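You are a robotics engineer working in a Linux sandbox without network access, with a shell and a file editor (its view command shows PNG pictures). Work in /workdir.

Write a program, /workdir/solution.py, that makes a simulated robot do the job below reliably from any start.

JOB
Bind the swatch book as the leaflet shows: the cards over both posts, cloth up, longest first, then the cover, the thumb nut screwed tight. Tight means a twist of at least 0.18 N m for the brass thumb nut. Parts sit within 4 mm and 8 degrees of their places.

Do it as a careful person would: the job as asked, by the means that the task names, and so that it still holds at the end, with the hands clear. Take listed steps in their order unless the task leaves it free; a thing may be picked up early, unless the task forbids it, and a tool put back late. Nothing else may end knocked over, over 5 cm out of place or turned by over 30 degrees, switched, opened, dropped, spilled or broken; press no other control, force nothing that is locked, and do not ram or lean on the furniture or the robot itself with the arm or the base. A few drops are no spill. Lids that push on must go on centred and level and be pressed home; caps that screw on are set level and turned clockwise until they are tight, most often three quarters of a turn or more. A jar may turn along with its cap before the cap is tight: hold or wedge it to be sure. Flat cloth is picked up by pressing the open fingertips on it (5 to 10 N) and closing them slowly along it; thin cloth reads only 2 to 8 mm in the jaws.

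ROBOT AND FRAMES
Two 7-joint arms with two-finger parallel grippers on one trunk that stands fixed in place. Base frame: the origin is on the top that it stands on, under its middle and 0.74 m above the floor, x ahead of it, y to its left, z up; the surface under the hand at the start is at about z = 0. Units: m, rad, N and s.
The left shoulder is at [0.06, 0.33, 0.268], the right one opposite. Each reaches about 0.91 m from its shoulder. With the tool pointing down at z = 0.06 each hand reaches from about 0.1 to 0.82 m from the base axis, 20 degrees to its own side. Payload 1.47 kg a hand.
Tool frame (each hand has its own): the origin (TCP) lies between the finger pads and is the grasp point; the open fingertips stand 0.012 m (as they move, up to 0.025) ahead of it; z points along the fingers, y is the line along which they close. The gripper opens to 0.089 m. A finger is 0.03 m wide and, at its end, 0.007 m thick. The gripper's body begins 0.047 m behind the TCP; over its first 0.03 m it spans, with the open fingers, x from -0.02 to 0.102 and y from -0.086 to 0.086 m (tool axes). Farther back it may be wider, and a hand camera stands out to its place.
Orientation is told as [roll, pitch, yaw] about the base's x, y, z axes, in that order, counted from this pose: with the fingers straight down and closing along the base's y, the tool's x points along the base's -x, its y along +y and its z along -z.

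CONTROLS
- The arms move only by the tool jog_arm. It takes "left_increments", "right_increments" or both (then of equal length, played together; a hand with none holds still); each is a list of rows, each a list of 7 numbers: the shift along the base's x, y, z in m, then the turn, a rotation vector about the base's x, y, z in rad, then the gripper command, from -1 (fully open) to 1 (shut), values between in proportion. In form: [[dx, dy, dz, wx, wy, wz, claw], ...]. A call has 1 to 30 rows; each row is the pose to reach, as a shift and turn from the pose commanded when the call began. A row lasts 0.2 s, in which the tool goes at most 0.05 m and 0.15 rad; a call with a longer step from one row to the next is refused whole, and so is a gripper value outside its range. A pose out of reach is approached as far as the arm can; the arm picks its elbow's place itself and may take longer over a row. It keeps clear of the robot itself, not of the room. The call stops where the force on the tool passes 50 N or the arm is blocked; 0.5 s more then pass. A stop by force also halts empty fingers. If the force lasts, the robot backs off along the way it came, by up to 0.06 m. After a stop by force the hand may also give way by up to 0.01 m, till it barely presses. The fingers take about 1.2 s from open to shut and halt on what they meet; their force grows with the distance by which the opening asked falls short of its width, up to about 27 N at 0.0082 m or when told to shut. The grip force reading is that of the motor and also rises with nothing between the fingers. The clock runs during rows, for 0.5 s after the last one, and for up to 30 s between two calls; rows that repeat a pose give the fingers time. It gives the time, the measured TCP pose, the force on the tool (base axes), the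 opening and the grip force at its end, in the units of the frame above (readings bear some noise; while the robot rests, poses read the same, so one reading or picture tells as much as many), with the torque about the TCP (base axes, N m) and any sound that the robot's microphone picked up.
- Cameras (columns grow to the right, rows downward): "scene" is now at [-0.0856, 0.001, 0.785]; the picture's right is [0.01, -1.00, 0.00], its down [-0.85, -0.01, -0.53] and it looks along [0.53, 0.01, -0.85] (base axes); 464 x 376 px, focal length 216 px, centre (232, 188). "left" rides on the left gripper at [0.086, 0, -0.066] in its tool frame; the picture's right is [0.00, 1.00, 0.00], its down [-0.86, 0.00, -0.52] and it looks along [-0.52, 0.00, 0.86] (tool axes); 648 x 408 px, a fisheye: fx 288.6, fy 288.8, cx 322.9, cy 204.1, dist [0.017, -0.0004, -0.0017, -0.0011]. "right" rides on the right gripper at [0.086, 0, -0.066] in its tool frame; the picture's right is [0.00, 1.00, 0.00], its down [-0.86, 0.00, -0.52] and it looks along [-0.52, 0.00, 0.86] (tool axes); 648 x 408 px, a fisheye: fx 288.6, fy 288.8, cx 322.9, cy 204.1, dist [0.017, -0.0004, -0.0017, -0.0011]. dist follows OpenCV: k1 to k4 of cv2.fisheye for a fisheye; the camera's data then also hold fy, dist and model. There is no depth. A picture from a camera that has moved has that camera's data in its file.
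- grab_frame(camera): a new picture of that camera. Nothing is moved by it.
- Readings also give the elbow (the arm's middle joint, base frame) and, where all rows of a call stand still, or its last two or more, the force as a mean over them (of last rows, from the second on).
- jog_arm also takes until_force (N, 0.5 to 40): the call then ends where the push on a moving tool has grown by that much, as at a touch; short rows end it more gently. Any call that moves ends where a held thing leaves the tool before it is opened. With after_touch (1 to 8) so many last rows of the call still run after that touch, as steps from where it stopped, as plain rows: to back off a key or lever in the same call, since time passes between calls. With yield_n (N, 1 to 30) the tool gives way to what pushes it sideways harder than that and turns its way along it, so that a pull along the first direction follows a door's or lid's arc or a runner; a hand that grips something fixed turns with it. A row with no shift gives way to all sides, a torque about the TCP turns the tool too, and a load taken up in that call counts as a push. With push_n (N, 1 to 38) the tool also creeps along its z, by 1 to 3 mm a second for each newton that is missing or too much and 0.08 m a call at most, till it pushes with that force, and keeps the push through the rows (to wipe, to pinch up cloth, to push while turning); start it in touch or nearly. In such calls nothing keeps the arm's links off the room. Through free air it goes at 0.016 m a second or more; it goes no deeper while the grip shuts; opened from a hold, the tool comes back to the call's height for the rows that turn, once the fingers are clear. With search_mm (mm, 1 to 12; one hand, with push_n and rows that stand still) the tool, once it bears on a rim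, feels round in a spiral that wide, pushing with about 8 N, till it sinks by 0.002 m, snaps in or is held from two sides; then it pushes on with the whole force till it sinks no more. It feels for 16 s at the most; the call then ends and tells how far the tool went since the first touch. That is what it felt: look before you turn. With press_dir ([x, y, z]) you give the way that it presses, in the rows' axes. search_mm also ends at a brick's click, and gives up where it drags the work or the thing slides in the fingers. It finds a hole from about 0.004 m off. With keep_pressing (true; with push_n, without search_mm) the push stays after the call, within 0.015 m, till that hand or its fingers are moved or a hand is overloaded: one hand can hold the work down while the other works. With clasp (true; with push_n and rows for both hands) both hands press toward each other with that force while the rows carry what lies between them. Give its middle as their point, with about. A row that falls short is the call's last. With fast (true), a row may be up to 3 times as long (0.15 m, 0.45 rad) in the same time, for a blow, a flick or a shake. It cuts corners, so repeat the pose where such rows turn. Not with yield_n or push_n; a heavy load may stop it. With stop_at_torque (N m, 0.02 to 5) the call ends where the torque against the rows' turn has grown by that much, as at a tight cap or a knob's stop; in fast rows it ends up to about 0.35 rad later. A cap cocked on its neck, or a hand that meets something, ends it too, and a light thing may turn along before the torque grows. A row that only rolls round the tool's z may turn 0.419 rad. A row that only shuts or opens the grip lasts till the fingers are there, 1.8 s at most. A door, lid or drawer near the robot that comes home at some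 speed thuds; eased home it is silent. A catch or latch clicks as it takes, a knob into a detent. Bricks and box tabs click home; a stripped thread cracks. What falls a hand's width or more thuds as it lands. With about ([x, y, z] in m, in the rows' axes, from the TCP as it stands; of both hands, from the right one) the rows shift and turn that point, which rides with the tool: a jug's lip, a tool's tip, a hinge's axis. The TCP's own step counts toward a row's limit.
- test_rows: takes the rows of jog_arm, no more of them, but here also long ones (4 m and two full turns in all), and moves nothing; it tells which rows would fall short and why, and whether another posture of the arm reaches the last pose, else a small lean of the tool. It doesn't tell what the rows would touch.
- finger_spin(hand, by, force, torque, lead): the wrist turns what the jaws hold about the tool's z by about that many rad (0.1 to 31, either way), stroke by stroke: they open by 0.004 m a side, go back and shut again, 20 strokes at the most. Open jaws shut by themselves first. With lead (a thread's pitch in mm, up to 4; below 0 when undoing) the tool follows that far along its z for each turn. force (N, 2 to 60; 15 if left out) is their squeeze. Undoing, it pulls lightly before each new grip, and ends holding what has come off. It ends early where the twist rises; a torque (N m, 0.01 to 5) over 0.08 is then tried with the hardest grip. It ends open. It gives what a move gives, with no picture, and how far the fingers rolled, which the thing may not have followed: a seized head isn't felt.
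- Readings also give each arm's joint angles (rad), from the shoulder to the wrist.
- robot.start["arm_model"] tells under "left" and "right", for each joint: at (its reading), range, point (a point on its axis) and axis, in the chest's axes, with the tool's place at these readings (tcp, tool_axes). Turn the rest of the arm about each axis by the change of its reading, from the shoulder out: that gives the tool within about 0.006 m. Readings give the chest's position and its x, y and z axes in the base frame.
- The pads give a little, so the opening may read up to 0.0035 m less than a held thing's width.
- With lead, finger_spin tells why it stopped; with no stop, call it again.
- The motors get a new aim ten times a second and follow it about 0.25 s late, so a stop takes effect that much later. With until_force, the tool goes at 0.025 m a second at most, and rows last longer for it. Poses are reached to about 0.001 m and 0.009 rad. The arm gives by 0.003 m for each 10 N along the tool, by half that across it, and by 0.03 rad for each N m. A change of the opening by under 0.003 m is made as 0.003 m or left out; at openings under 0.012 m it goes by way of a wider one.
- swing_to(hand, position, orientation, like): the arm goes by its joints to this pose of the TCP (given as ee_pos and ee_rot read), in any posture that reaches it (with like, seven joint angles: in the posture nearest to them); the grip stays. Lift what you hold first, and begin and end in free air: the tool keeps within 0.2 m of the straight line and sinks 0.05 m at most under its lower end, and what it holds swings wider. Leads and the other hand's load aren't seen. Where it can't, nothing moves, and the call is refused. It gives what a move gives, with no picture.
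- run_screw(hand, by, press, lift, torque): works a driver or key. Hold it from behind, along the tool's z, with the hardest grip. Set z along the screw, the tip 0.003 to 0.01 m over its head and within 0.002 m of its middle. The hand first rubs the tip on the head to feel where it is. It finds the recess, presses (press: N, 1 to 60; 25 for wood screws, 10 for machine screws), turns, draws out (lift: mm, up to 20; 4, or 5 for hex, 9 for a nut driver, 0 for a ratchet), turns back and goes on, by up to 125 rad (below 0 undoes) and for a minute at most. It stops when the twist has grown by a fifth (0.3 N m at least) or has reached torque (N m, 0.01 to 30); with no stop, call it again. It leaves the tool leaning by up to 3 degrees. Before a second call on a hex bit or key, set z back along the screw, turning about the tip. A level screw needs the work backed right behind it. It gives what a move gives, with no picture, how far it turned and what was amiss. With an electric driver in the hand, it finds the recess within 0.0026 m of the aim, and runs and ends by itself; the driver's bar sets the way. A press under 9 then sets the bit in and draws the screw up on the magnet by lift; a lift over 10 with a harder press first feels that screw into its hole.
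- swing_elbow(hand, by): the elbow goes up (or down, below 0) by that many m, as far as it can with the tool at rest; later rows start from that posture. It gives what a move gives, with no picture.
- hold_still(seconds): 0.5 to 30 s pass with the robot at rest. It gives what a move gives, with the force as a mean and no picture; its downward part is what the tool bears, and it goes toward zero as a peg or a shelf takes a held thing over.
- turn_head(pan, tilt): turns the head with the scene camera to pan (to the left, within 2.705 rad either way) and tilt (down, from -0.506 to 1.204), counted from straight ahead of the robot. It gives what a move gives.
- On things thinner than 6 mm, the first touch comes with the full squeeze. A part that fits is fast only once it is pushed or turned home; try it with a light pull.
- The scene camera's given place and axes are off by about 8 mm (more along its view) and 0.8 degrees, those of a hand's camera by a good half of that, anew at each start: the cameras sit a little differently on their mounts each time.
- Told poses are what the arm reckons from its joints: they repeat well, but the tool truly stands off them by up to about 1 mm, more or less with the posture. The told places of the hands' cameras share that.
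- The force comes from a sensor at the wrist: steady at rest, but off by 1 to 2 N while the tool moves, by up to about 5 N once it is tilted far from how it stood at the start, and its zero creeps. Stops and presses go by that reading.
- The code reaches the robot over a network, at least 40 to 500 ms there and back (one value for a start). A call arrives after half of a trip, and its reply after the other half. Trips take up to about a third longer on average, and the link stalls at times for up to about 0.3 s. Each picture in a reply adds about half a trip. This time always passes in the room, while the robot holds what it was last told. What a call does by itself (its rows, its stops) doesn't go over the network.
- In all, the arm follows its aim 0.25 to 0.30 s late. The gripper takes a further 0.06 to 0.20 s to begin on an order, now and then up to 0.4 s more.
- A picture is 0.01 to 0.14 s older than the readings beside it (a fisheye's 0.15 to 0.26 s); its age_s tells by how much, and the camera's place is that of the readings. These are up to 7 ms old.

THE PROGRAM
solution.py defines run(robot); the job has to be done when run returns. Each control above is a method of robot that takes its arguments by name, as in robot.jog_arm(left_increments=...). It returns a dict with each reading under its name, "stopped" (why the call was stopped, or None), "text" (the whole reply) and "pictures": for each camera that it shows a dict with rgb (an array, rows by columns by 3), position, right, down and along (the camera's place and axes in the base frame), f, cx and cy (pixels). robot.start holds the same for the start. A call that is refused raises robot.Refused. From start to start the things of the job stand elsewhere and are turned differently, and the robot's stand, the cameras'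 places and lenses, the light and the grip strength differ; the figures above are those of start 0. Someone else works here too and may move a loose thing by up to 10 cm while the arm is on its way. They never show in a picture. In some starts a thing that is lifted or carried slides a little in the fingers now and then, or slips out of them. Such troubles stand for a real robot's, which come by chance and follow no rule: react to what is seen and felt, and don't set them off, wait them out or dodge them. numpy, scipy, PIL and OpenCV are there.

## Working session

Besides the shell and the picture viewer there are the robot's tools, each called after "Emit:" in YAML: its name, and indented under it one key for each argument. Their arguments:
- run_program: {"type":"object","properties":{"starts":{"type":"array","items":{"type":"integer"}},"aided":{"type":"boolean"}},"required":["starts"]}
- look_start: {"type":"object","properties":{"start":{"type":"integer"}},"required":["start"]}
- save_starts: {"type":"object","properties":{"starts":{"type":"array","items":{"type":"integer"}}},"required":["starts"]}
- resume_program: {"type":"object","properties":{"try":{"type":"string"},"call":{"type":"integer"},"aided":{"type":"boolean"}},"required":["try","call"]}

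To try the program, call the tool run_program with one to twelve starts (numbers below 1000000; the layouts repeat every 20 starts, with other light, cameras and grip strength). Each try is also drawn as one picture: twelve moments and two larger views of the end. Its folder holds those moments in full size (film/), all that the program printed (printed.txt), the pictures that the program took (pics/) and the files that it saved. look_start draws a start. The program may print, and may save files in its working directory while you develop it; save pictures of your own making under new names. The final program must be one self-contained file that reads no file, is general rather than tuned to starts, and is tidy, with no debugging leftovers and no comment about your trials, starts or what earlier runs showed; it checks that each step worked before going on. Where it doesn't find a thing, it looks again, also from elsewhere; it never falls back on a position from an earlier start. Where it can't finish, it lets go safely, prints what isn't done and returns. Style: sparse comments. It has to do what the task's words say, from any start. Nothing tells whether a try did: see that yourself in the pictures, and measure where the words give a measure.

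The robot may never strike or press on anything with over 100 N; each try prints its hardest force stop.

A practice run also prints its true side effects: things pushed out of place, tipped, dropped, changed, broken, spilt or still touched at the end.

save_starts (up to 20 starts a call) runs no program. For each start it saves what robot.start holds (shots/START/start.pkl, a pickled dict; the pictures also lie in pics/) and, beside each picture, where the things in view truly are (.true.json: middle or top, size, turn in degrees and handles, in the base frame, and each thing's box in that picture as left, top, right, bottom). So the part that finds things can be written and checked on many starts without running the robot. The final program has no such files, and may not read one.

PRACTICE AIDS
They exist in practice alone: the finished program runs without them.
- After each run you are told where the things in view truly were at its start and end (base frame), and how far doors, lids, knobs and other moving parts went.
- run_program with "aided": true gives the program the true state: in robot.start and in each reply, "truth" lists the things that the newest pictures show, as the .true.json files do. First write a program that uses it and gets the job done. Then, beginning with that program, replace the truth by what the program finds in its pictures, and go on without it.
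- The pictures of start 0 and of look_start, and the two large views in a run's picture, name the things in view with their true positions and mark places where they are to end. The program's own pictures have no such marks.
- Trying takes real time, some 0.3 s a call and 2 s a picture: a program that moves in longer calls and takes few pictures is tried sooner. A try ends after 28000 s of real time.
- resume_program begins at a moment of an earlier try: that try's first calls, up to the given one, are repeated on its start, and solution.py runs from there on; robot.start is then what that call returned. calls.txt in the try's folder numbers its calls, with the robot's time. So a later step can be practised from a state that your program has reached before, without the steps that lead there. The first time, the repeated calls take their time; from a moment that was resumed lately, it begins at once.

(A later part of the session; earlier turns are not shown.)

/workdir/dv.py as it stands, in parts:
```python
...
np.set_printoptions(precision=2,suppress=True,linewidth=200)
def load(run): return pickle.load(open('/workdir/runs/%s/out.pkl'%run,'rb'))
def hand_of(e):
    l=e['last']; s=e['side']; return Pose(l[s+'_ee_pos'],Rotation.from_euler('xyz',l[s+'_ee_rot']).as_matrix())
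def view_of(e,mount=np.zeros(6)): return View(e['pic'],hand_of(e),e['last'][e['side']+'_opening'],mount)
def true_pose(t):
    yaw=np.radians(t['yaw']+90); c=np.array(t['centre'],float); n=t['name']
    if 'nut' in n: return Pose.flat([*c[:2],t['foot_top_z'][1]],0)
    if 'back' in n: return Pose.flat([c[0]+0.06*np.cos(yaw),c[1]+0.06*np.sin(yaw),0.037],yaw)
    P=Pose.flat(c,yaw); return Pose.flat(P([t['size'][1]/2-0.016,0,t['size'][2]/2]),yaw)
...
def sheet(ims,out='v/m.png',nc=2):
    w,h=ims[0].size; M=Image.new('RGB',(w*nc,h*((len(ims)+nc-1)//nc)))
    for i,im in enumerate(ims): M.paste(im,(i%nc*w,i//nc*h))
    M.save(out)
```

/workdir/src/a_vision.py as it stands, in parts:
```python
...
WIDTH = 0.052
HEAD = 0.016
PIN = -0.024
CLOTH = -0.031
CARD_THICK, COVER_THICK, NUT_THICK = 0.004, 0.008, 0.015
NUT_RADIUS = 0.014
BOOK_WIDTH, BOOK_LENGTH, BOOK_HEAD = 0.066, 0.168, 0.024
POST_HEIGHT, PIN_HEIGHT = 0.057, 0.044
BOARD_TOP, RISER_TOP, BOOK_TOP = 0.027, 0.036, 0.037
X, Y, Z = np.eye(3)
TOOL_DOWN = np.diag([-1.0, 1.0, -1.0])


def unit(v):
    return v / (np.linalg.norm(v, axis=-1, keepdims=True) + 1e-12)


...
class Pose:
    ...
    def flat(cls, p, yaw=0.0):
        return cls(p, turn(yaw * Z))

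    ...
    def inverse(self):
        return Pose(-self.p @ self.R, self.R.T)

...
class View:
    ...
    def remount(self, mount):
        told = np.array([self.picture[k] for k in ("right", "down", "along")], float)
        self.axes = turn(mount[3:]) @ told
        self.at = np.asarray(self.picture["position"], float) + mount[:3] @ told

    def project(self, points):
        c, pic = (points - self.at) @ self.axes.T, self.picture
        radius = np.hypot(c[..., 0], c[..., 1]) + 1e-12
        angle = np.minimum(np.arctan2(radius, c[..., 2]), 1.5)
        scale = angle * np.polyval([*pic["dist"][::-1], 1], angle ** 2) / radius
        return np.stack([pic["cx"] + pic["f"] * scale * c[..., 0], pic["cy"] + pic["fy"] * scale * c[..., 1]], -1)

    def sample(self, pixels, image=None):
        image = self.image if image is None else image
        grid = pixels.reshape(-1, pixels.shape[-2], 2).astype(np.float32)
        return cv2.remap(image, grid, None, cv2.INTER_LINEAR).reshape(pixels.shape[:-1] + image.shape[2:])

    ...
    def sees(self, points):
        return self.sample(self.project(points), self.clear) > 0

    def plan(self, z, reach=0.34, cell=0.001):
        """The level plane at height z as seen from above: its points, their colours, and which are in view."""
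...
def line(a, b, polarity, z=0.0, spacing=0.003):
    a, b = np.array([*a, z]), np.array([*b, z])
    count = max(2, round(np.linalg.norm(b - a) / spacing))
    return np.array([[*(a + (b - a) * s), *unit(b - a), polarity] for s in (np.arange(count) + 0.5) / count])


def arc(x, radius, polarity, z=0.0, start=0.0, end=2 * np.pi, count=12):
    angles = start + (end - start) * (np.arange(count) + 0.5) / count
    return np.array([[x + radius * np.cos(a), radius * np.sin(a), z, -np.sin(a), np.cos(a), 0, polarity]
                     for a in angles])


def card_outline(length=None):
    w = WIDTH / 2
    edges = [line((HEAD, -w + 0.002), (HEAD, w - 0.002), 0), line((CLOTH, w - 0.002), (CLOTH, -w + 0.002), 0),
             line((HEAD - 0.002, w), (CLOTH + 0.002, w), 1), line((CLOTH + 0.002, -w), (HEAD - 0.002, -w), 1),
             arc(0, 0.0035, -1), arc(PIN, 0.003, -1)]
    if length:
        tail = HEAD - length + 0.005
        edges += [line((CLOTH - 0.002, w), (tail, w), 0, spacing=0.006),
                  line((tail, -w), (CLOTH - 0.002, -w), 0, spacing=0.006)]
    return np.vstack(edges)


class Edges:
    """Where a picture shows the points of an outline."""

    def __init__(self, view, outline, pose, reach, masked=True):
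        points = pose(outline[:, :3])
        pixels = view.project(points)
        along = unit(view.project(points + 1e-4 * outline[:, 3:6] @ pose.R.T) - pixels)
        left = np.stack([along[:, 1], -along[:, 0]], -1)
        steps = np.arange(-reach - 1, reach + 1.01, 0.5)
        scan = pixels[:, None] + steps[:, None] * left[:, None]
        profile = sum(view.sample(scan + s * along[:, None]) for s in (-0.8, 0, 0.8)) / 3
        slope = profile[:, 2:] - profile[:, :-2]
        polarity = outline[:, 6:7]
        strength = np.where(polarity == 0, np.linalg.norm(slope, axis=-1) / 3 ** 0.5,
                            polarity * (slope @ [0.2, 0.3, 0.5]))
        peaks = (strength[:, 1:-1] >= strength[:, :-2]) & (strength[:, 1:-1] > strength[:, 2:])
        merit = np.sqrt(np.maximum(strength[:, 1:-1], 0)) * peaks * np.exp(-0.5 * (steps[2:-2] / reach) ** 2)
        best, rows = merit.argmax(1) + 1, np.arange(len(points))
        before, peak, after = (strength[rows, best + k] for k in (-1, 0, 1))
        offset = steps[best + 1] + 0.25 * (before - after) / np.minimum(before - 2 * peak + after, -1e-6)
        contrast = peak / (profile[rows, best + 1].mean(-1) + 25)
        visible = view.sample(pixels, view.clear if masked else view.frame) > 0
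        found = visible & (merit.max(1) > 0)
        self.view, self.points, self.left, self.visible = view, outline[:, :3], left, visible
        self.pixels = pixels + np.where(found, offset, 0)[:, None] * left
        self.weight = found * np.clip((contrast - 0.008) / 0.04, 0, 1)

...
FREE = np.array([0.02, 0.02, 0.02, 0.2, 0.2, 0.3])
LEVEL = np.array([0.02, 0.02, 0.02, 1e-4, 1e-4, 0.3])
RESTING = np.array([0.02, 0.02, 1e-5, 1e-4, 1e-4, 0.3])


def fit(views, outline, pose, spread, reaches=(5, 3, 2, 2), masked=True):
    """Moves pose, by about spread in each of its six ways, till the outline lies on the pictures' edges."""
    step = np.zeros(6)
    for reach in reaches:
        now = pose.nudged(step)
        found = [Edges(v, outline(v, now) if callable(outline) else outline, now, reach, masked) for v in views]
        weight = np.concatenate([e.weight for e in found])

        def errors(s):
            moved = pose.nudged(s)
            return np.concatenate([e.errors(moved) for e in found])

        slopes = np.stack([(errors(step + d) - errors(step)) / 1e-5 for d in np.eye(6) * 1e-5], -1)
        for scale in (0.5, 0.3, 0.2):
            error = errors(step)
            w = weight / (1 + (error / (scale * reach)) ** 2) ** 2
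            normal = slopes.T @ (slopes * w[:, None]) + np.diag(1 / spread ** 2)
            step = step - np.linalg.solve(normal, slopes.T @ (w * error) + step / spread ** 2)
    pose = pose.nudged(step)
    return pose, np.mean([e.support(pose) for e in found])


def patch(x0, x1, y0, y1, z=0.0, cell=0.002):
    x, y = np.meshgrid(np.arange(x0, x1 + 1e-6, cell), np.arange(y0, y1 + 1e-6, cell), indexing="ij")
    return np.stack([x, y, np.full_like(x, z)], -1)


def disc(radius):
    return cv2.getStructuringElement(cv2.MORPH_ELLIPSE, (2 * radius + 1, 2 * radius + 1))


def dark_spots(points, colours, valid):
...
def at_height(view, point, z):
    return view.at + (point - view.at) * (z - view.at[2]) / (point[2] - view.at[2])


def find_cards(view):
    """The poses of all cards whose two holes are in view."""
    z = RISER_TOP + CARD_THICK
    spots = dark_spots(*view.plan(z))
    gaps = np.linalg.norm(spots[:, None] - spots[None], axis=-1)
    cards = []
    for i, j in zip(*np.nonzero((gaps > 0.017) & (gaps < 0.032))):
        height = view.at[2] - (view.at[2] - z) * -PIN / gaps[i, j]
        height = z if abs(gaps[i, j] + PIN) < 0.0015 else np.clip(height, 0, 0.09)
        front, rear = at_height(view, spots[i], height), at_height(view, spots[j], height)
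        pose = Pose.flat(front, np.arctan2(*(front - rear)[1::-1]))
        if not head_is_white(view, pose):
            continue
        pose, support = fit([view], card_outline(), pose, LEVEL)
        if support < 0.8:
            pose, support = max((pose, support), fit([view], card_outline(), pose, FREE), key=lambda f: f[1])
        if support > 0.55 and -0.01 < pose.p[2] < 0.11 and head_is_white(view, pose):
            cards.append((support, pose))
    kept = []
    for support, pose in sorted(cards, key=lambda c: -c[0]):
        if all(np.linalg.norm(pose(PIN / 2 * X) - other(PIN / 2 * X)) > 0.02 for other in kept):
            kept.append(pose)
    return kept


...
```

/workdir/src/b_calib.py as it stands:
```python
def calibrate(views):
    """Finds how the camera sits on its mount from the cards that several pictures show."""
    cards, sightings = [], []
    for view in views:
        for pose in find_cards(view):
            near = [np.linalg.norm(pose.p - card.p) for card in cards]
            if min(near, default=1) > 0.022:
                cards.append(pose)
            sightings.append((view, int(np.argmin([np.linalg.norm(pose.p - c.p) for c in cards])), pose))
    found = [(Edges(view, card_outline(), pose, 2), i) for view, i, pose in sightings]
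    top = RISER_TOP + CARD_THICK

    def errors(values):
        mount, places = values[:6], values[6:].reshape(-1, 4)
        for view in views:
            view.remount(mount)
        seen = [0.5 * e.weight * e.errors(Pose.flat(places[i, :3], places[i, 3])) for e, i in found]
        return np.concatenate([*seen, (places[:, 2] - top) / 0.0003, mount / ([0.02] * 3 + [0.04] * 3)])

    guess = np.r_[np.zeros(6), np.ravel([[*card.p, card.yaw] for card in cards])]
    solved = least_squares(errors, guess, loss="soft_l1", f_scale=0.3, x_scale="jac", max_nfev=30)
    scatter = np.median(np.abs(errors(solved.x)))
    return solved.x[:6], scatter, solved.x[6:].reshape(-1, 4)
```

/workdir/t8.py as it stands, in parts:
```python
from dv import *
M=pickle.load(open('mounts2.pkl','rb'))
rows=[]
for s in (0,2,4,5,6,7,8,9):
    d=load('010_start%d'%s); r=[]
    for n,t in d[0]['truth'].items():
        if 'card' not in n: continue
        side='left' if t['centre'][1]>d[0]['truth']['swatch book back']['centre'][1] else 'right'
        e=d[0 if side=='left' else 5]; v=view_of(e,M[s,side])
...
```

```bash
cd /workdir && rm src/b_calib.py && python3 - <<'E'
s=open('src/a_vision.py').read()
s=s.replace('TOOL_DOWN = np.diag([-1.0, 1.0, -1.0])\n','')
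a=s.index('def card_outline'); b=s.index('class Edges')
s=s[:a]+'''def upright(x, y, low, high, polarity):
    heights = np.linspace(low, high, max(2, round((high - low) / 0.0015)))
    return np.array([[x, y, z, 0, 0, 1, polarity] for z in heights])


def box_edges(eye, front, rear, half):
    """The four sides of a rectangle, anticlockwise, each with whether its face is turned to the eye."""
    corners = np.array([(front, -half), (front, half), (rear, half), (rear, -half)])
    for a, b in zip(corners, np.roll(corners, -1, 0)):
        along = unit(b - a)
        yield a + 0.002 * along, b - 0.002 * along, (eye[:2] - a) @ [along[1], -along[0]] > -0.001


'''+s[b:]
s=s.replace('polarity * (slope @ [0.2, 0.3, 0.5])','polarity * (slope @ [0.05, 0.25, 0.7])')
s=s.replace('''outline(v, now) if callable(outline) else outline, now''','''outline(now.inverse()(v.at)), now''')
s=s.replace('''def fit(views, outline, pose, spread, reaches=(5, 3, 2, 2), masked=True):
    """Moves pose, by about spread in each of its six ways, till the outline lies on the pictures' edges."""''','''def fit(views, outline, pose, spread, reaches=(5, 3, 2, 2), masked=True):
    """Moves pose, by about spread in each of its six ways, till outline(eye) lies on the pictures' edges."""''')
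s=s[:s.index('def find_cards')]
s=s.replace('RESTING = np.array([0.02, 0.02, 1e-5, 1e-4, 1e-4, 0.3])','RESTING = np.array([0.02, 0.02, 5e-5, 5e-4, 5e-4, 0.3])')
s+='''def dark_boxes(view, z, width, length):
    """Poses at the middles of dark rectangles of about this size, x along their length."""
    points, colours, valid = view.plan(z, cell=0.002)
    grey = cv2.GaussianBlur(colours.max(-1), (0, 0), 1)
    light = np.percentile(grey[valid], 75)
    boxes = []
    for share in np.arange(0.75, 0.2, -0.06):
        dark = cv2.morphologyEx(((grey < share * light) & valid).astype(np.uint8), cv2.MORPH_OPEN, disc(5))
        for contour in cv2.findContours(dark, cv2.RETR_EXTERNAL, cv2.CHAIN_APPROX_SIMPLE)[0]:
            corners = points[0, 0, :2] + 0.002 * cv2.boxPoints(cv2.minAreaRect(contour))[:, ::-1]
            short, long = sorted((corners[1] - corners[0], corners[2] - corners[1]), key=np.linalg.norm)
            sizes = np.linalg.norm([short, long], axis=1) / [width, length]
            pose = Pose.flat([*corners.mean(0), z], np.arctan2(long[1], long[0]))
            if 0.72 < sizes.min() and sizes.max() < 1.3 and all(np.linalg.norm(pose.p - b.p) > 0.004 for b in boxes):
                boxes.append(pose)
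    return boxes


def brassiness(colours):
    red, green, blue = np.moveaxis(colours, -1, 0)
    return (np.minimum(red, 1.4 * green) - blue) / (red + blue + 20)


def settled(view, outline, pose):
    """Fits a thing that lies somewhere, as level unless it clearly leans."""
    level = fit([view], outline, pose, LEVEL) if pose.tilt < 0.02 else (pose, 0)
    free = fit([view], outline, pose, FREE, (7, 5, 3, 2, 2))
    if free[0].tilt < 0.05 and free[1] > level[1]:
        level = fit([view], outline, Pose.flat(free[0].p, free[0].yaw), LEVEL)
    return level if level[1] > free[1] - 0.05 and (free[0].tilt < 0.05 or level[1] > 0.9) else free


def distinct(fits):
    kept = []
    for pose, _ in sorted(fits, key=lambda f: -f[1]):
        if all(np.linalg.norm(pose(PIN / 2 * X) - other(PIN / 2 * X)) > 0.02 for other in kept):
            kept.append(pose)
    return kept
'''
open('src/a_vision.py','w').write(s)
E
cat > src/b_things.py <<'E'
class Part:
    width, grip_at = WIDTH, -0.007

    def __init__(self, name, pose):
        self.name, self.pose, self.home = name, pose, pose

    @property
    def extent(self):
        """Its front end, rear end and half width."""
        return HEAD, HEAD - self.length, self.width / 2


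class Card(Part):
    thick = CARD_THICK

    def __init__(self, pose, length, cloth):
        super().__init__(f"the {length * 1000:.0f} mm card", pose)
        self.length, self.cloth, self.rivals = length, cloth, []

    @staticmethod
    def head(eye=None):
        w = WIDTH / 2
        return np.vstack([line((HEAD, -w + 0.002), (HEAD, w - 0.002), 0),
                          line((CLOTH, w - 0.002), (CLOTH, -w + 0.002), 0),
                          line((HEAD - 0.008, w), (CLOTH + 0.002, w), 1),
                          line((CLOTH + 0.002, -w), (HEAD - 0.008, -w), 1),
                          arc(0, 0.0035, -1), arc(PIN, 0.003, -1)])

    def outline(self, eye):
        w, tail = WIDTH / 2, max(HEAD - self.length + 0.005, -0.09)
        return np.vstack([self.head(), line((CLOTH - 0.002, w), (tail, w), 0, spacing=0.006),
                          line((tail, -w), (CLOTH - 0.002, -w), 0, spacing=0.006)])

    @classmethod
    def find(cls, view):
        z = RISER_TOP + CARD_THICK
        spots = dark_spots(*view.plan(z))
        gaps = np.linalg.norm(spots[:, None] - spots[None], axis=-1)
        fits = []
        for i, j in zip(*np.nonzero((gaps > 0.017) & (gaps < 0.036))):
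            height = np.clip(view.at[2] - (view.at[2] - z) * -PIN / gaps[i, j], 0, 0.09)
            front, rear = at_height(view, spots[i], height), at_height(view, spots[j], height)
            pose = Pose.flat(front, np.arctan2(*(front - rear)[1::-1]))
            if cls.has_head(view, pose):
                pose, support = settled(view, cls.head, pose)
                if support > 0.6 and -0.015 < pose.p[2] < 0.11 and cls.has_head(view, pose):
                    fits.append((pose, support))
        return distinct(fits)

    @staticmethod
    def has_head(view, pose):
        def colours(*bounds):
            return view.colours(pose(patch(*bounds, cell=0.003))).reshape(-1, 3)

        halves = [colours(-0.027, 0.012, y, y + 0.012) for y in (-0.019, 0.007)]
        white = max((np.median(half, 0) for half in halves), key=np.sum)
        even = max(np.mean(np.abs(half - white).max(-1) < 0.2 * white.max()) for half in halves)
        plain, cloth = (np.abs(colours(x, x + 0.003, -0.012, 0.012).mean(0) - white).sum() for x in (0.008, -0.038))
        bright = white[2] > 0.65 * np.percentile(view.image[::8, ::8, 2], 60)
        return even > 0.85 and cloth > plain and bright and white[2] > 0.55 * white[0]

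    @staticmethod
    def cloth_colour(view, pose):
        """The cloth's colour against the white of the head."""
        cloth = view.colours(pose(patch(-0.044, -0.034, -0.02, 0.02, cell=0.001))).mean((0, 1))
        white = np.percentile(view.colours(pose(patch(-0.028, -0.018, -0.02, 0.02))), 65, (0, 1))
        return np.log((cloth + 0.1 * white) / white)

    @staticmethod
    def measure(view, pose):
        """The card's length, or None where its end isn't in view."""
        def tone(colours):
            total = colours.sum(-1, keepdims=True) + 10
            return np.concatenate([colours / total, 0.03 * np.log(total)], -1)

        strip = pose(patch(-0.17, CLOTH - 0.003, -0.02, 0.02, cell=0.001))[::-1]
        along = tone(cv2.blur(view.colours(strip), (1, 3)).mean(1))
        beside = np.concatenate([view.colours(pose(patch(-0.045, 0, y, y + 0.004))) for y in (-0.04, 0.036)])
        ground, cloth = tone(np.median(beside, (0, 1))), along[:10].mean(0)
        other = np.linalg.norm(along - cloth, axis=-1) > 0.5 * np.linalg.norm(ground - cloth)
        ends = np.nonzero(np.convolve(other, np.ones(6), "valid") == 6)[0]
        if len(ends) and view.sees(strip[:ends[0] + 6]).all():
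            return HEAD - CLOTH + 0.005 + 0.001 * ends[0]
        return None

    def shows(self, view, pose):
        cloth, length = self.cloth_colour(view, pose), self.measure(view, pose)

        def unlikeness(card):
            longer = min(abs(length - card.length) / 0.008, 1) if length else 0
            elsewhere = np.linalg.norm(pose.p - card.pose.p) > 0.008
            return np.linalg.norm(cloth - card.cloth) / 0.12 + longer + 0.7 * elsewhere

        return min(self.rivals, key=unlikeness) is self and np.linalg.norm(cloth - self.cloth) < 0.5


class Cover(Part):
    length, thick, grip_at = WIDTH, COVER_THICK, -0.01

    @staticmethod
    def outline(eye):
        sides = box_edges(eye, HEAD, HEAD - WIDTH, WIDTH / 2)
        return np.vstack([line(a, b, -1, -COVER_THICK * facing, 0.002) for a, b, facing in sides])

    @classmethod
    def find(cls, view):
        fits = []
        for box in dark_boxes(view, RISER_TOP + COVER_THICK, WIDTH, WIDTH):
            ways = [box * Pose.flat((0, 0, 0), k * np.pi / 2) * Pose((WIDTH / 2 - HEAD) * X) for k in range(4)]
            pose, support = settled(view, cls.outline, ways[0])
            ways = [pose * ways[0].inverse() * way for way in ways]
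            pose = max(ways, key=lambda way: cls.lettering(view, way))
            if support > 0.6 and -0.015 < pose.p[2] < 0.11 and cls.shows(view, pose):
                fits.append((pose, support))
        return distinct(fits)

    @staticmethod
    def lettering(view, pose):
        """How much the gold line of print along the rear edge stands out."""
        red = view.colours(pose(patch(-0.033, -0.012, -0.02, 0.02, cell=0.001)))[..., 0].mean(1)
        return (red[1:6].max() - red[-8:].mean()) / (red[-8:].mean() + 20)

    @classmethod
    def shows(cls, view, pose):
        black = np.median(view.colours(pose(patch(-0.022, 0.012, -0.02, 0.02))), (0, 1))
        light = np.percentile(view.image[::8, ::8].max(-1), 75)
        return black.max() < 0.55 * light and np.ptp(black) < 0.13 * light and cls.lettering(view, pose) > 0.1


class Nut(Part):
    width = length = 2 * NUT_RADIUS
    thick, grip_at = NUT_THICK, 0.0
    extent = NUT_RADIUS, -NUT_RADIUS, NUT_RADIUS

    @staticmethod
    def outline(eye):
        near, radius = np.arctan2(eye[1], eye[0]), NUT_RADIUS - 0.0002
        return np.vstack([arc(0, radius, 0, 0, near + 1.4, near + 2 * np.pi - 1.4, 24),
                          arc(0, radius, 0, -NUT_THICK, near - 1.2, near + 1.2), arc(0, 0.0032, 0, count=16)])

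    @classmethod
    def find(cls, view):
        fits = []
        for spot in dark_spots(*view.plan(BOARD_TOP + NUT_THICK)):
            if cls.shows(view, Pose(spot)):
                tries = [fit([view], cls.outline, Pose(at_height(view, spot, z + NUT_THICK)), LEVEL)
                         for z in (BOARD_TOP, 0, 0.05, 0.08)]
                pose, support = max(tries, key=lambda f: f[1])
                if support > 0.7 and -0.005 < pose.p[2] < 0.12:
                    fits.append((Pose(pose.p), support))
        return distinct(fits)

    @staticmethod
    def shows(view, pose):
        ring = view.colours(pose(np.vstack([arc(0, r, 0)[:, :3] for r in (0.007, 0.0095)])))
        brass = np.median(ring, 0)
        return brassiness(brass) > 0.4 and np.mean(np.abs(ring - brass).max(-1) < 0.25 * brass.max()) > 0.8


class Book:
    extent = BOOK_HEAD, BOOK_HEAD - BOOK_LENGTH, BOOK_WIDTH / 2

    def __init__(self, pose):
        self.pose, self.stack = pose, []

    @property
    def height(self):
        return sum(part.thick for part in self.stack)

    def seat(self, part):
        return self.pose * Pose((self.height + part.thick) * Z)

    def outline(self, eye):
        sides = [line(a, b, -1, spacing=0.004) for a, b, facing in box_edges(eye, *self.extent) if not facing]
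        edges, top = np.vstack(sides), 0
        for part in self.stack:
            top += part.thick
            crossing = edges[:, :3] + (eye - edges[:, :3]) * top / eye[2]
            edges = edges[~within(crossing, part.extent, 0.002)]
        edges = [edges]
        for x, radius, high in ((0, 0.003, POST_HEIGHT - 0.002), (PIN, 0.0025, PIN_HEIGHT - 0.006)):
            aside = radius * unit(np.cross(Z, eye - x * X))
            low = top + 0.002 if self.stack else 0.015
            bright = not self.stack or isinstance(self.stack[-1], Cover)
            if high > low:
                edges += [upright(x + s * aside[0], s * aside[1], low, high, 0 if bright else -s) for s in (-1, 1)]
        return np.vstack(edges)

    @classmethod
    def find(cls, view):
        """The bare back with its posts."""
        def rim(eye):
            return np.vstack([line(a, b, -1, spacing=0.005) for a, b, _ in box_edges(eye, *cls.extent)])

        def posts(pose):
            axes = [upright(x, 0, 0.02, high, 0)[:, :3] for x, high in ((0, POST_HEIGHT), (PIN, PIN_HEIGHT))]
            pixels = view.project(pose(np.vstack(axes)))
            nearby = pixels + np.mgrid[-2:3, -2:3].reshape(2, -1).T[:, None]
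            return brassiness(view.sample(nearby)).max(0).mean()

        middle = Pose((BOOK_HEAD - BOOK_LENGTH / 2) * X)
        fits = []
        for box in dark_boxes(view, BOOK_TOP, BOOK_WIDTH, BOOK_LENGTH):
            pose, support = fit([view], rim, box * middle.inverse(), LEVEL)
            ways = [pose * middle * Pose.flat((0, 0, 0), yaw) * middle.inverse() for yaw in (0, np.pi)]
            without, pose = sorted(ways, key=posts)
            if support > 0.7 and posts(pose) > posts(without) + 0.05:
                fits.append((Pose.flat(at_height(view, pose.p, BOOK_TOP), pose.yaw), support))
        return distinct(fits)


def within(points, extent, margin=0.0):
    front, rear, half = extent
    x, y = points[..., 0], points[..., 1]
    return (x < front + margin) & (x > rear - margin) & (np.abs(y) < half + margin)


def calibrate(views):
    """Finds how the camera sits on its mount from the cards that several pictures show; None if they disagree."""
    corners = patch(CLOTH, HEAD, -WIDTH / 2, WIDTH / 2, cell=0.023).reshape(-1, 3)
    places, sightings = [], []
    for view in views:
        for pose in Card.find(view):
            gaps = [np.linalg.norm(pose.p[:2] - place[:2]) for place in places]
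            if min(gaps, default=1) > 0.025:
                gaps.append(0)
                places.append([*pose.p, pose.yaw])
            sightings.append([view, np.argmin(gaps), pose])
    if len(sightings) < len(places) + 8:
        return None

    def errors(values):
        mount, slack, at = values[:6], values[6:6 + 6 * len(views)], values[6 + 6 * len(views):].reshape(-1, 4)
        for view, own in zip(views, slack.reshape(-1, 6)):
            view.remount(mount + own * [3e-4, 3e-4, 3e-4, 1e-3, 1e-3, 1e-3])
        laid = [Pose.flat(place[:3], place[3])(corners) for place in at]
        seen = [(view.project(laid[i]) - pixels).ravel() / 0.4 for (view, i, _), pixels in zip(sightings, shown)]
        return np.concatenate([*seen, slack, (at[:, 2] - RISER_TOP - CARD_THICK) / 0.0002, mount / 0.03])

    values = np.r_[np.zeros(6 + 6 * len(views)), np.ravel(places)]
    for loss in ("soft_l1", "cauchy"):
        for sighting in sightings:
            view, _, pose = sighting
            sighting[2] = fit([view], Card.head, Pose.flat(pose.p, pose.yaw), LEVEL, (8, 4, 2, 2))[0]
        shown = [view.project(pose(corners)) for view, _, pose in sightings]
        rays = [view.axes @ (pose.p - view.at) for view, _, pose in sightings]
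        values = least_squares(errors, values, loss=loss, x_scale="jac", max_nfev=25).x
        scatter = np.median(np.abs(errors(values)))
        for view in views:
            view.remount(values[:6])
        for sighting, ray in zip(sightings, rays):
            view, _, pose = sighting
            sighting[2] = Pose(view.at + ray @ view.axes, pose.R)
    return values[:6] if scatter < 1 else None
E
python3 - <<'E'
s=open('/workdir/dv.py').read()
s=s.replace("""    l=e['last']; s=e['side']; return Pose(l[s+'_ee_pos'],Rotation.from_euler('xyz',l[s+'_ee_rot']).as_matrix())""","""    p=e['pic']; return Pose(p['position'],np.array([p['right'],p['down'],p['along']]).T)*TOLD.inverse()""")
s=s.replace("def load(","_a=np.arcsin(0.5166); TOLD=Pose([-0.0865,0,0.066],np.array([[0,1,0],[np.cos(_a),0,np.sin(_a)],[np.sin(_a),0,-np.cos(_a)]]).T)\ndef load(")
open('/workdir/dv.py','w').write(s)
E
cat > t1.py <<'E'
from dv import *
ims=[]
for s in range(20):
    st=pickle.load(open('shots/%d/start.pkl'%s,'rb')); import json
    T={t['name']:t for f in glob.glob('shots/%d/pics/*.true.json'%s) for t in (lambda j: j if isinstance(j,list) else j['things'])(json.load(open(f)))}
    out=[]
    for side in ('left','right'):
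        e=dict(pic=st['pictures'][side],last=st,side=side); v=view_of(e); t=time.time(); b=Book.find(v)
        out.append([((q.p-true_pose(T['swatch book back']).p)*1000,round(np.degrees(q.yaw),1)) for q in b])
    print(s,out,'%.1f'%(time.time()-t))
E
python3 t1.py
```

```text
0 [[(array([-7.05, -1.72, -0.  ]), np.float64(0.4))], [(array([ 2.14, -1.67, -0.  ]), np.float64(-0.2))]] 0.2
1 [[(array([-3.83, -0.26, -0.  ]), np.float64(0.4))], [(array([-1.45, -6.51, -0.  ]), np.float64(-0.4))]] 0.2
2 [[(array([ 4.36, -6.02, -0.  ]), np.float64(0.5))], [(array([-4.31, -0.  , -0.  ]), np.float64(-0.2))]] 0.2
3 [[(array([-1.53, -4.  , -0.  ]), np.float64(-0.1))], [(array([-3.11, -3.82, -0.  ]), np.float64(0.0))]] 0.2
4 [[(array([-0.22, -1.9 , -0.  ]), np.float64(-0.2))], [(array([-4.73,  9.66, -0.  ]), np.float64(-0.6))]] 0.3
5 [[(array([-2.59, -3.59, -0.  ]), np.float64(0.2))], [(array([ 2.33, -3.64, -0.  ]), np.float64(-0.3))]] 0.2
6 [[(array([-0.26, -7.38, -0.  ]), np.float64(0.9))], [(array([-5.95, -2.13, -0.  ]), np.float64(0.1))]] 0.1
7 [[(array([-0.21, -0.55, -0.  ]), np.float64(-0.3))], [(array([ 0.86, -6.46, -0.  ]), np.float64(-0.2))]] 0.3
8 [[(array([-1.39,  3.69, -0.  ]), np.float64(0.5))], [(array([-2.85, -0.81, -0.  ]), np.float64(-0.3))]] 0.2
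9 [[(array([-0.96,  4.99, -0.  ]), np.float64(0.7))], [(array([-5.47, -6.05, -0.  ]), np.float64(-0.3))]] 0.3
10 [[(array([-9.35,  4.47, -0.  ]), np.float64(0.4))], [(array([-4.53,  4.83, -0.  ]), np.float64(-0.5))]] 0.3
11 [[(array([-0.57,  4.45, -0.  ]), np.float64(-0.0))], [(array([ 0.91, -4.98, -0.  ]), np.float64(0.1))]] 0.2
12 [[(array([ 2.58,  3.51, -0.  ]), np.float64(0.3))], [(array([ 0.04, -4.67, -0.  ]), np.float64(-0.4))]] 0.3
13 [[(array([ 1.51,  3.18, -0.  ]), np.float64(0.0))], [(array([ 3.54, -3.  , -0.  ]), np.float64(0.1))]] 0.2
14 [[], [(array([14.83,  0.68, -0.  ]), np.float64(-0.4))]] 0.2
15 [[(array([ 2.41,  2.06, -0.  ]), np.float64(0.0))], [(array([-6.86, -4.52, -0.  ]), np.float64(0.2))]] 0.2
16 [[(array([-2.26, -2.26, -0.  ]), np.float64(-0.4))], [(array([-4.  ,  6.65, -0.  ]), np.float64(0.1))]] 0.3
17 [[(array([ 3.82, -1.01, -0.  ]), np.float64(0.3))], [(array([ 4.43, -4.69, -0.  ]), np.float64(-0.7))]] 0.2
18 [[(array([-1.4, -3.4, -0. ]), np.float64(-0.4))], [(array([ 0.82,  4.54, -0.  ]), np.float64(-0.1))]] 0.2
19 [[(array([-0.61, -1.41, -0.  ]), np.float64(-0.3))], []] 0.2
```

```bash
cd /workdir && cat > t9.py <<'E'
from dv import *
M=pickle.load(open('mounts2.pkl','rb'))
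import collections
S=collections.Counter(); LE=collections.defaultdict(list); COL=collections.defaultdict(list)
for s in map(int,sys.argv[1:]):
    d=load('010_start%d'%s)
    for i,e in enumerate(d):
        if e['tag'] not in('survey','above') and i not in (2,4,7,9): continue
        v=view_of(e,M[s,e['side']]); T={n:true_pose(t) for n,t in e['truth'].items() if any(k in n for k in('card','cover','nut'))}
        for cls,key in ((Card,'card'),(Cover,'cover'),(Nut,'nut')):
            if e['tag']=='above' and key not in e['what'] and i%3: continue
            got=set()
            for p in cls.find(v):
                n=min((n for n in T if key in n),key=lambda n:np.linalg.norm(T[n].p-p.p)); err=(p.p-T[n].p)*1000
                if np.linalg.norm(err)>6 or (key!='nut' and abs(p.yaw)>0.05) or p.tilt>0.05: print('ODD',s,i,e['tag'],key,n[:6],p.p*1000,err,np.degrees([p.yaw,p.tilt])); continue
                got.add(n); S[key]+=1
                if key=='card':
                    L=Card.measure(v,p); COL[n].append(Card.cloth_colour(v,p))
                    if L and T[n].p[2]<0.0405 and abs(T[n].p[1]-e['truth']['swatch book back']['centre'][1])>0.02:
                        LE[n].append((L-e['truth'][n]['size'][1])*1000)
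                        if abs(LE[n][-1])>4: print('LEN',s,i,n,LE[n][-1])
            if e['tag']=='above' and key in e['what'] and e['what'] not in got: print('MISS',s,i,e['what'])
            if e['tag']=='survey':
                b=e['truth']['swatch book back']['centre'][1]
                for n in T:
                    if key in n and (T[n].p[1]>b)==(e['side']=='left') and n not in got: print('MISS survey',s,i,n)
print(S)
for n in LE: print(n,len(LE[n]),'%.1f %.1f'%(np.mean(LE[n]),np.std(LE[n])),np.mean(COL[n],0),np.std(COL[n],0))
E
(python3 t9.py 0 2 4 5 > v/o1.txt 2>&1 &  python3 t9.py 6 7 8 9 > v/o2.txt 2>&1; wait); cat v/o1.txt v/o2.txt
```

```text
MISS survey 0 0 cream swatch card
ODD 0 0 survey cover black  [ 292.5  -136.68   42.58] [ 0.5   3.32 -1.42] [0.26 8.89]
ODD 0 0 survey cover black  [291.6  236.58  10.64] [ -0.4  376.58 -33.36] [89.78 17.39]
ODD 0 2 cal cover black  [615.37   4.57  43.11] [323.37 144.57  -0.89] [59.95  0.  ]
ODD 0 2 cal cover black  [301.11 215.89  42.63] [  9.11 355.89  -1.37] [179.17   3.77]
ODD 0 5 survey card purple [483.34 213.    45.68] [-4.16 -7.    5.68] [-0.11  0.  ]
ODD 0 5 survey card pink s [482.93 129.17  46.44] [-5.07 -5.83  6.44] [-0.17  0.  ]
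ODD 0 5 survey cover black  [291.46 157.56 105.95] [ -0.54 297.56  61.95] [91.93 14.07]
ODD 0 5 survey nut brass  [ 363.93 -233.79   26.7 ] [  3.93  -8.79 -15.3 ] [0. 0.]
MISS survey 0 5 brass thumb nut
ODD 0 7 cal card cream  [482.77 294.98  45.21] [ -5.23 -10.02   5.21] [-0.02  0.  ]
ODD 0 9 cal nut brass  [ 357.05 -247.69   30.57] [ -2.95 -22.69 -11.43] [0. 0.]
MISS 0 22 cream swatch card
ODD 0 70 above nut brass  [ 364.48 -224.84   34.75] [ 4.48  0.16 -7.25] [0. 0.]
MISS 0 70 brass thumb nut
LEN 2 0 cream swatch card -31.0
ODD 2 0 survey cover black  [ 292.14 -185.28   43.74] [ 0.14  4.72 -0.26] [0.18 8.57]
ODD 2 0 survey cover black  [291.07 187.4    7.16] [ -0.93 377.4  -36.84] [89.34 14.32]
ODD 2 5 survey cover black  [ 671.3  -247.8    50.13] [379.3  -57.8    6.13] [170.45  14.23]
ODD 2 5 survey nut brass  [ 363.22 -282.5    29.19] [  3.22  -7.5  -12.81] [0. 0.]
MISS survey 2 5 brass thumb nut
ODD 2 7 cal card orange [ 462.38 -208.97   28.78] [-26.12 -18.97 -11.22] [-93.01   6.43]
ODD 2 9 cal nut brass  [ 356.14 -302.48   25.77] [ -3.86 -27.48 -16.23] [0. 0.]
ODD 2 70 above nut brass  [ 363.73 -275.44   35.19] [ 3.73 -0.44 -6.81] [0. 0.]
MISS 2 70 brass thumb nut
ODD 4 0 survey card yellow [ 485.36 -101.81   44.42] [-2.64  3.19  4.42] [0.13 0.  ]
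MISS survey 4 0 cream swatch card
ODD 4 0 survey cover black  [ 292.26 -186.59   43.24] [ 0.26  3.41 -0.76] [0.2  8.18]
ODD 4 0 survey cover black  [290.79 186.56   9.14] [ -1.21 376.56 -34.86] [89.69 17.04]
ODD 4 2 cal cover black  [300.38 166.43  42.19] [  8.38 356.43  -1.81] [178.18   4.47]
ODD 4 5 survey cover black  [ 662.93 -247.08   44.45] [370.93 -57.08   0.45] [169.97   7.59]
MISS survey 4 5 black book cover
ODD 4 5 survey nut brass  [ 363.42 -283.73   28.03] [  3.42  -8.73 -13.97] [0. 0.]
MISS survey 4 5 brass thumb nut
ODD 4 7 cal nut brass  [720.87  -7.69  14.26] [360.87 267.31 -27.74] [0. 0.]
ODD 4 9 cal nut brass  [ 357.5  -285.11   37.39] [ -2.5  -10.11  -4.61] [0. 0.]
MISS 4 22 cream swatch card
LEN 4 28 yellow swatch card -27.999999999999996
LEN 4 34 pink swatch card 4.0000000000000036
ODD 4 70 above nut brass  [ 363.42 -274.84   35.96] [ 3.42  0.16 -6.04] [0. 0.]
MISS 4 70 brass thumb nut
ODD 5 0 survey card orange [ 484.41 -184.01   45.2 ] [-4.09  5.99  5.2 ] [-0.14  0.  ]
ODD 5 0 survey card purple [484.12 169.    45.22] [-3.38 -1.    5.22] [0.29 0.  ]
LEN 5 0 cream swatch card -44.000000000000014
ODD 5 0 survey card yellow [ 484.16 -100.28   45.82] [-3.84  4.72  5.82] [0.06 0.  ]
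MISS survey 5 0 purple swatch card
ODD 5 0 survey cover black  [ 292.08 -186.5    42.63] [ 0.08  3.5  -1.37] [-0.02  8.68]
ODD 5 2 cal cover black  [623.78 -54.73  42.34] [331.78 135.27  -1.66] [56.33  2.85]
ODD 5 2 cal nut brass  [630.7   80.77  11.26] [270.7  355.77 -30.74] [0. 0.]
ODD 5 4 cal card cream  [486.7  246.91  42.85] [-1.3  -8.09  2.85] [0.04 0.  ]
ODD 5 5 survey nut brass  [ 363.75 -283.16   28.16] [  3.75  -8.16 -13.84] [0. 0.]
MISS survey 5 5 brass thumb nut
ODD 5 7 cal card cream  [485.22 250.2   42.83] [-2.78 -4.8   2.83] [-0.32  0.  ]
ODD 5 9 cal nut brass  [ 353.05 -314.26   20.24] [ -6.95 -39.26 -21.76] [0. 0.]
ODD 5 9 cal nut brass  [681.96  54.09   7.52] [321.96 329.09 -34.48] [0. 0.]
ODD 5 10 above card orange [ 484.66 -184.6    43.21] [-3.84  5.4   3.21] [-0.01  0.  ]
ODD 5 70 above nut brass  [ 364.35 -275.02   35.29] [ 4.35 -0.02 -6.71] [0. 0.]
MISS 5 70 brass thumb nut
Counter({'card': 216, 'cover': 7, 'nut': 4})
red swatch card 12 0.4 0.5 [-0.23 -1.01 -0.87] [0.02 0.08 0.06]
teal swatch card 10 0.9 0.5 [-0.93 -0.59 -0.52] [0.14 0.09 0.09]
orange swatch card 18 -0.1 0.6 [-0.2  -0.64 -0.81] [0.06 0.12 0.2 ]
yellow swatch card 28 -0.9 5.3 [-0.04 -0.27 -0.92] [0.08 0.08 0.19]
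pink swatch card 35 1.9 0.5 [ 0.   -0.26 -0.15] [0.06 0.06 0.06]
purple swatch card 26 1.0 0.5 [-0.49 -0.76 -0.41] [0.07 0.13 0.06]
cream swatch card 7 -8.9 18.5 [ 0.03 -0.02 -0.09] [0.03 0.03 0.03]
blue swatch card 10 0.9 0.7 [-0.75 -0.7  -0.37] [0.1  0.07 0.04]
green swatch card 5 0.0 0.6 [-0.71 -0.61 -0.79] [0.07 0.06 0.08]
ODD 6 0 survey cover black  [ 292.38 -136.05   43.14] [ 0.38  3.95 -0.86] [0.27 8.55]
ODD 6 0 survey cover black  [290.48 237.15   6.15] [ -1.52 377.15 -37.85] [88.83 14.02]
ODD 6 2 cal nut brass  [627.36  94.12   8.97] [267.36 319.12 -33.03] [0. 0.]
LEN 6 4 cream swatch card 4.0000000000000036
ODD 6 4 cal nut brass  [672.71  99.44  11.91] [312.71 324.44 -30.09] [0. 0.]
ODD 6 5 survey card orange [ 428.04 -138.61   84.76] [-60.46   1.39  44.76] [-85.67  15.2 ]
ODD 6 5 survey nut brass  [ 363.27 -232.67   28.95] [  3.27  -7.67 -13.05] [0. 0.]
MISS survey 6 5 brass thumb nut
ODD 6 7 cal nut brass  [689.36 -26.34  15.98] [329.36 198.66 -26.02] [0. 0.]
ODD 6 9 cal nut brass  [ 357.07 -243.9    31.53] [ -2.93 -18.9  -10.47] [0. 0.]
ODD 6 9 cal nut brass  [675.71  62.85   5.78] [315.71 287.85 -36.22] [0. 0.]
MISS 6 22 cream swatch card
LEN 6 28 yellow swatch card -38.99999999999999
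ODD 6 28 above card cream  [411.43  45.64  54.3 ] [-28.57   5.64   5.3 ] [176.45   2.99]
ODD 6 70 above nut brass  [ 363.71 -224.92   35.97] [ 3.71  0.08 -6.03] [0. 0.]
MISS 6 70 brass thumb nut
ODD 7 0 survey card yellow [ 484.94 -101.53   44.48] [-3.06  3.47  4.48] [0.09 0.  ]
LEN 7 0 cream swatch card -25.000000000000007
ODD 7 0 survey card orange [ 483.53 -182.86   46.65] [-4.97  7.14  6.65] [-0.09  0.  ]
ODD 7 0 survey cover black  [ 291.79 -187.4    42.24] [-0.21  2.6  -1.76] [-0.03  8.17]
ODD 7 2 cal cover black  [300.47 164.65  44.66] [  8.47 354.65   0.66] [178.31   5.85]
ODD 7 4 cal card cream  [486.27 245.6   45.23] [-1.73 -9.4   5.23] [-0.25  0.  ]
ODD 7 5 survey nut brass  [ 364.21 -283.61   26.94] [  4.21  -8.61 -15.06] [0. 0.]
MISS survey 7 5 brass thumb nut
ODD 7 7 cal nut brass  [713.58 -22.23  15.86] [353.58 252.77 -26.14] [0. 0.]
ODD 7 9 cal nut brass  [ 353.57 -318.08   21.42] [ -6.43 -43.08 -20.58] [0. 0.]
MISS 7 22 cream swatch card
ODD 7 28 above card yellow [ 484.29 -100.46   42.18] [-3.71  4.54  2.18] [0.19 0.  ]
ODD 7 70 above nut brass  [ 364.96 -274.78   34.06] [ 4.96  0.22 -7.94] [0. 0.]
MISS 7 70 brass thumb nut
ODD 8 0 survey cover black  [ 291.92 -134.7    44.05] [-0.08  5.3   0.05] [-0.08  7.86]
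ODD 8 2 cal cover black  [300.92 234.03  35.87] [  8.92 374.03  -8.13] [90.4  10.84]
ODD 8 4 cal cover black  [760.26 117.94  40.6 ] [468.26 257.94  -3.4 ] [-19.28  13.58]
ODD 8 5 survey card purple [483.92 212.84  46.68] [-3.58 -7.16  6.68] [0.23 0.  ]
ODD 8 5 survey card pink s [484.35 130.37  45.54] [-3.65 -4.63  5.54] [-0.46  0.  ]
ODD 8 5 survey cover black  [285.54 199.25  47.57] [ -6.46 339.25   3.57] [-89.8   0. ]
ODD 8 5 survey nut brass  [ 364.47 -233.87   24.87] [  4.47  -8.87 -17.13] [0. 0.]
MISS survey 8 5 brass thumb nut
ODD 8 7 cal card cream  [485.19 298.85  43.36] [-2.81 -6.15  3.36] [-0.26  0.  ]
ODD 8 9 cal card orange [ 487.93 -133.77   45.3 ] [0.43 6.23 5.3 ] [0.14 0.  ]
ODD 8 9 cal nut brass  [ 352.2  -276.25   16.69] [ -7.8  -51.25 -25.31] [0. 0.]
MISS 8 22 cream swatch card
ODD 8 34 above card purple [486.03 215.01  43.37] [-2.47 -4.99  3.37] [0.18 0.  ]
ODD 8 70 above nut brass  [ 365.12 -224.92   34.7 ] [ 5.12  0.08 -7.3 ] [0. 0.]
MISS 8 70 brass thumb nut
ODD 9 0 survey card teal s [ 291.43 -176.83   56.76] [-34.57 -71.83  16.76] [-0.3   3.41]
MISS survey 9 0 cream swatch card
ODD 9 0 survey cover black  [ 292.15 -185.02   44.86] [0.15 4.98 0.86] [-0.08  7.87]
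LEN 9 2 cream swatch card 4.0000000000000036
ODD 9 2 cal cover black  [301.36 156.93  42.26] [  9.36 346.93  -1.74] [-90.01   3.12]
ODD 9 2 cal nut brass  [698.67 -80.98  16.49] [338.67 194.02 -25.51] [0. 0.]
ODD 9 2 cal nut brass  [625.57  79.51  15.15] [265.57 354.51 -26.85] [0. 0.]
ODD 9 5 survey card orange [ 428.81 -188.24   81.92] [-59.69   1.76  41.92] [-85.56  14.12]
ODD 9 5 survey cover black  [ 278.51 -190.     43.12] [-13.49  -0.    -0.88] [-179.95    0.  ]
ODD 9 5 survey cover black  [292.74 108.94 107.43] [  0.74 298.94  63.43] [92.12 13.59]
ODD 9 5 survey cover black  [ 671.69 -268.08   48.31] [379.69 -78.08   4.31] [166.88  13.46]
MISS survey 9 5 black book cover
ODD 9 5 survey nut brass  [ 363.16 -281.72   30.17] [  3.16  -6.72 -11.83] [0. 0.]
MISS survey 9 5 brass thumb nut
ODD 9 7 cal card orange [ 469.83 -221.78   19.86] [-18.67 -31.78 -20.14] [-87.21   6.23]
ODD 9 9 cal nut brass  [ 352.67 -321.99   19.5 ] [ -7.33 -46.99 -22.5 ] [0. 0.]
MISS 9 22 cream swatch card
ODD 9 70 above nut brass  [ 364.57 -274.85   34.07] [ 4.57  0.15 -7.93] [0. 0.]
MISS 9 70 brass thumb nut
Counter({'card': 217, 'cover': 7, 'nut': 4})
red swatch card 12 0.5 0.5 [-0.26 -1.03 -0.9 ] [0.02 0.09 0.08]
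teal swatch card 9 0.9 0.3 [-0.96 -0.6  -0.53] [0.14 0.07 0.07]
orange swatch card 17 -0.4 0.7 [-0.23 -0.65 -0.82] [0.05 0.12 0.21]
pink swatch card 36 1.5 0.5 [-0.02 -0.27 -0.15] [0.04 0.04 0.05]
purple swatch card 27 0.9 0.6 [-0.54 -0.8  -0.43] [0.08 0.13 0.07]
cream swatch card 10 0.2 8.4 [ 0.   -0.03 -0.11] [0.03 0.03 0.04]
yellow swatch card 27 -1.6 7.4 [-0.06 -0.27 -0.91] [0.06 0.07 0.19]
blue swatch card 11 0.9 0.5 [-0.78 -0.73 -0.4 ] [0.08 0.07 0.04]
green swatch card 6 0.5 0.8 [-0.75 -0.64 -0.83] [0.07 0.06 0.08]
```

```bash
cd /workdir && cat > t10.py <<'E'
from dv import *
M=pickle.load(open('mounts2.pkl','rb'))
ims=[]
for s in (2,6):
    d=load('010_start%d'%s)
    for i in (5,70,71,72):
        e=d[i]; v=view_of(e,M[s,e['side']]); T=true_pose(d[70]['truth']['brass thumb nut'])
        if i==72: T=v.hand*view_of(d[71]).hand.inverse()*T
        a=v.colours(T(patch(-0.03,0.018,-0.024,0.024,cell=0.0001))).clip(0,255).astype(np.uint8)
        im=Image.fromarray(a); dr=ImageDraw.Draw(im)
        for r in (140,32):
            for t in np.arange(0,6.28,0.2): dr.point((240+r*np.cos(t),300+r*np.sin(t)),fill=(0,255,0)); dr.point((241+r*np.cos(t),300+r*np.sin(t)),fill=(0,255,0))
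        ims.append(im)
for s,i in ((0,22),(4,22),(6,22),(7,22)):
    d=load('010_start%d'%s); e=d[i]; v=view_of(e,M[s,e['side']]); T=true_pose(e['truth']['cream swatch card'])
    ims.append(Image.fromarray(v.colours(T(patch(-0.12,0.024,-0.072,0.072,cell=0.0003))).clip(0,255).astype(np.uint8)))
    print([v.colours(T(patch(x,x+0.003,-0.012,0.012))).mean((0,1)) for x in (0.008,-0.012,-0.038,-0.06)],v.colours(T(patch(-0.045,0,-0.04,-0.036))).mean((0,1)))
sheet(ims,nc=4)
E
python3 t10.py
```

```text
[array([192.96, 166.09, 126.83], dtype=float32), array([212.14, 184.32, 143.24], dtype=float32), array([227.39, 194.61, 144.32], dtype=float32), array([231.82, 198.58, 147.7 ], dtype=float32)] [200.72 164.15 111.7 ]
[array([151.41, 124.82,  94.85], dtype=float32), array([165.13, 137.64, 106.23], dtype=float32), array([179.78, 147.66, 109.73], dtype=float32), array([183.95, 151.26, 112.48], dtype=float32)] [159.61 124.59  84.79]
[array([181.43, 152.23, 116.46], dtype=float32), array([190.2 , 159.32, 122.32], dtype=float32), array([198.75, 161.15, 113.65], dtype=float32), array([200.39, 162.39, 114.25], dtype=float32)] [179.42 136.48  88.66]
[array([139.52, 119.94,  94.82], dtype=float32), array([152.15, 130.62, 101.  ], dtype=float32), array([173.59, 146.54, 105.17], dtype=float32), array([174.32, 147.73, 106.36], dtype=float32)] [163.24 129.77  85.35]
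```

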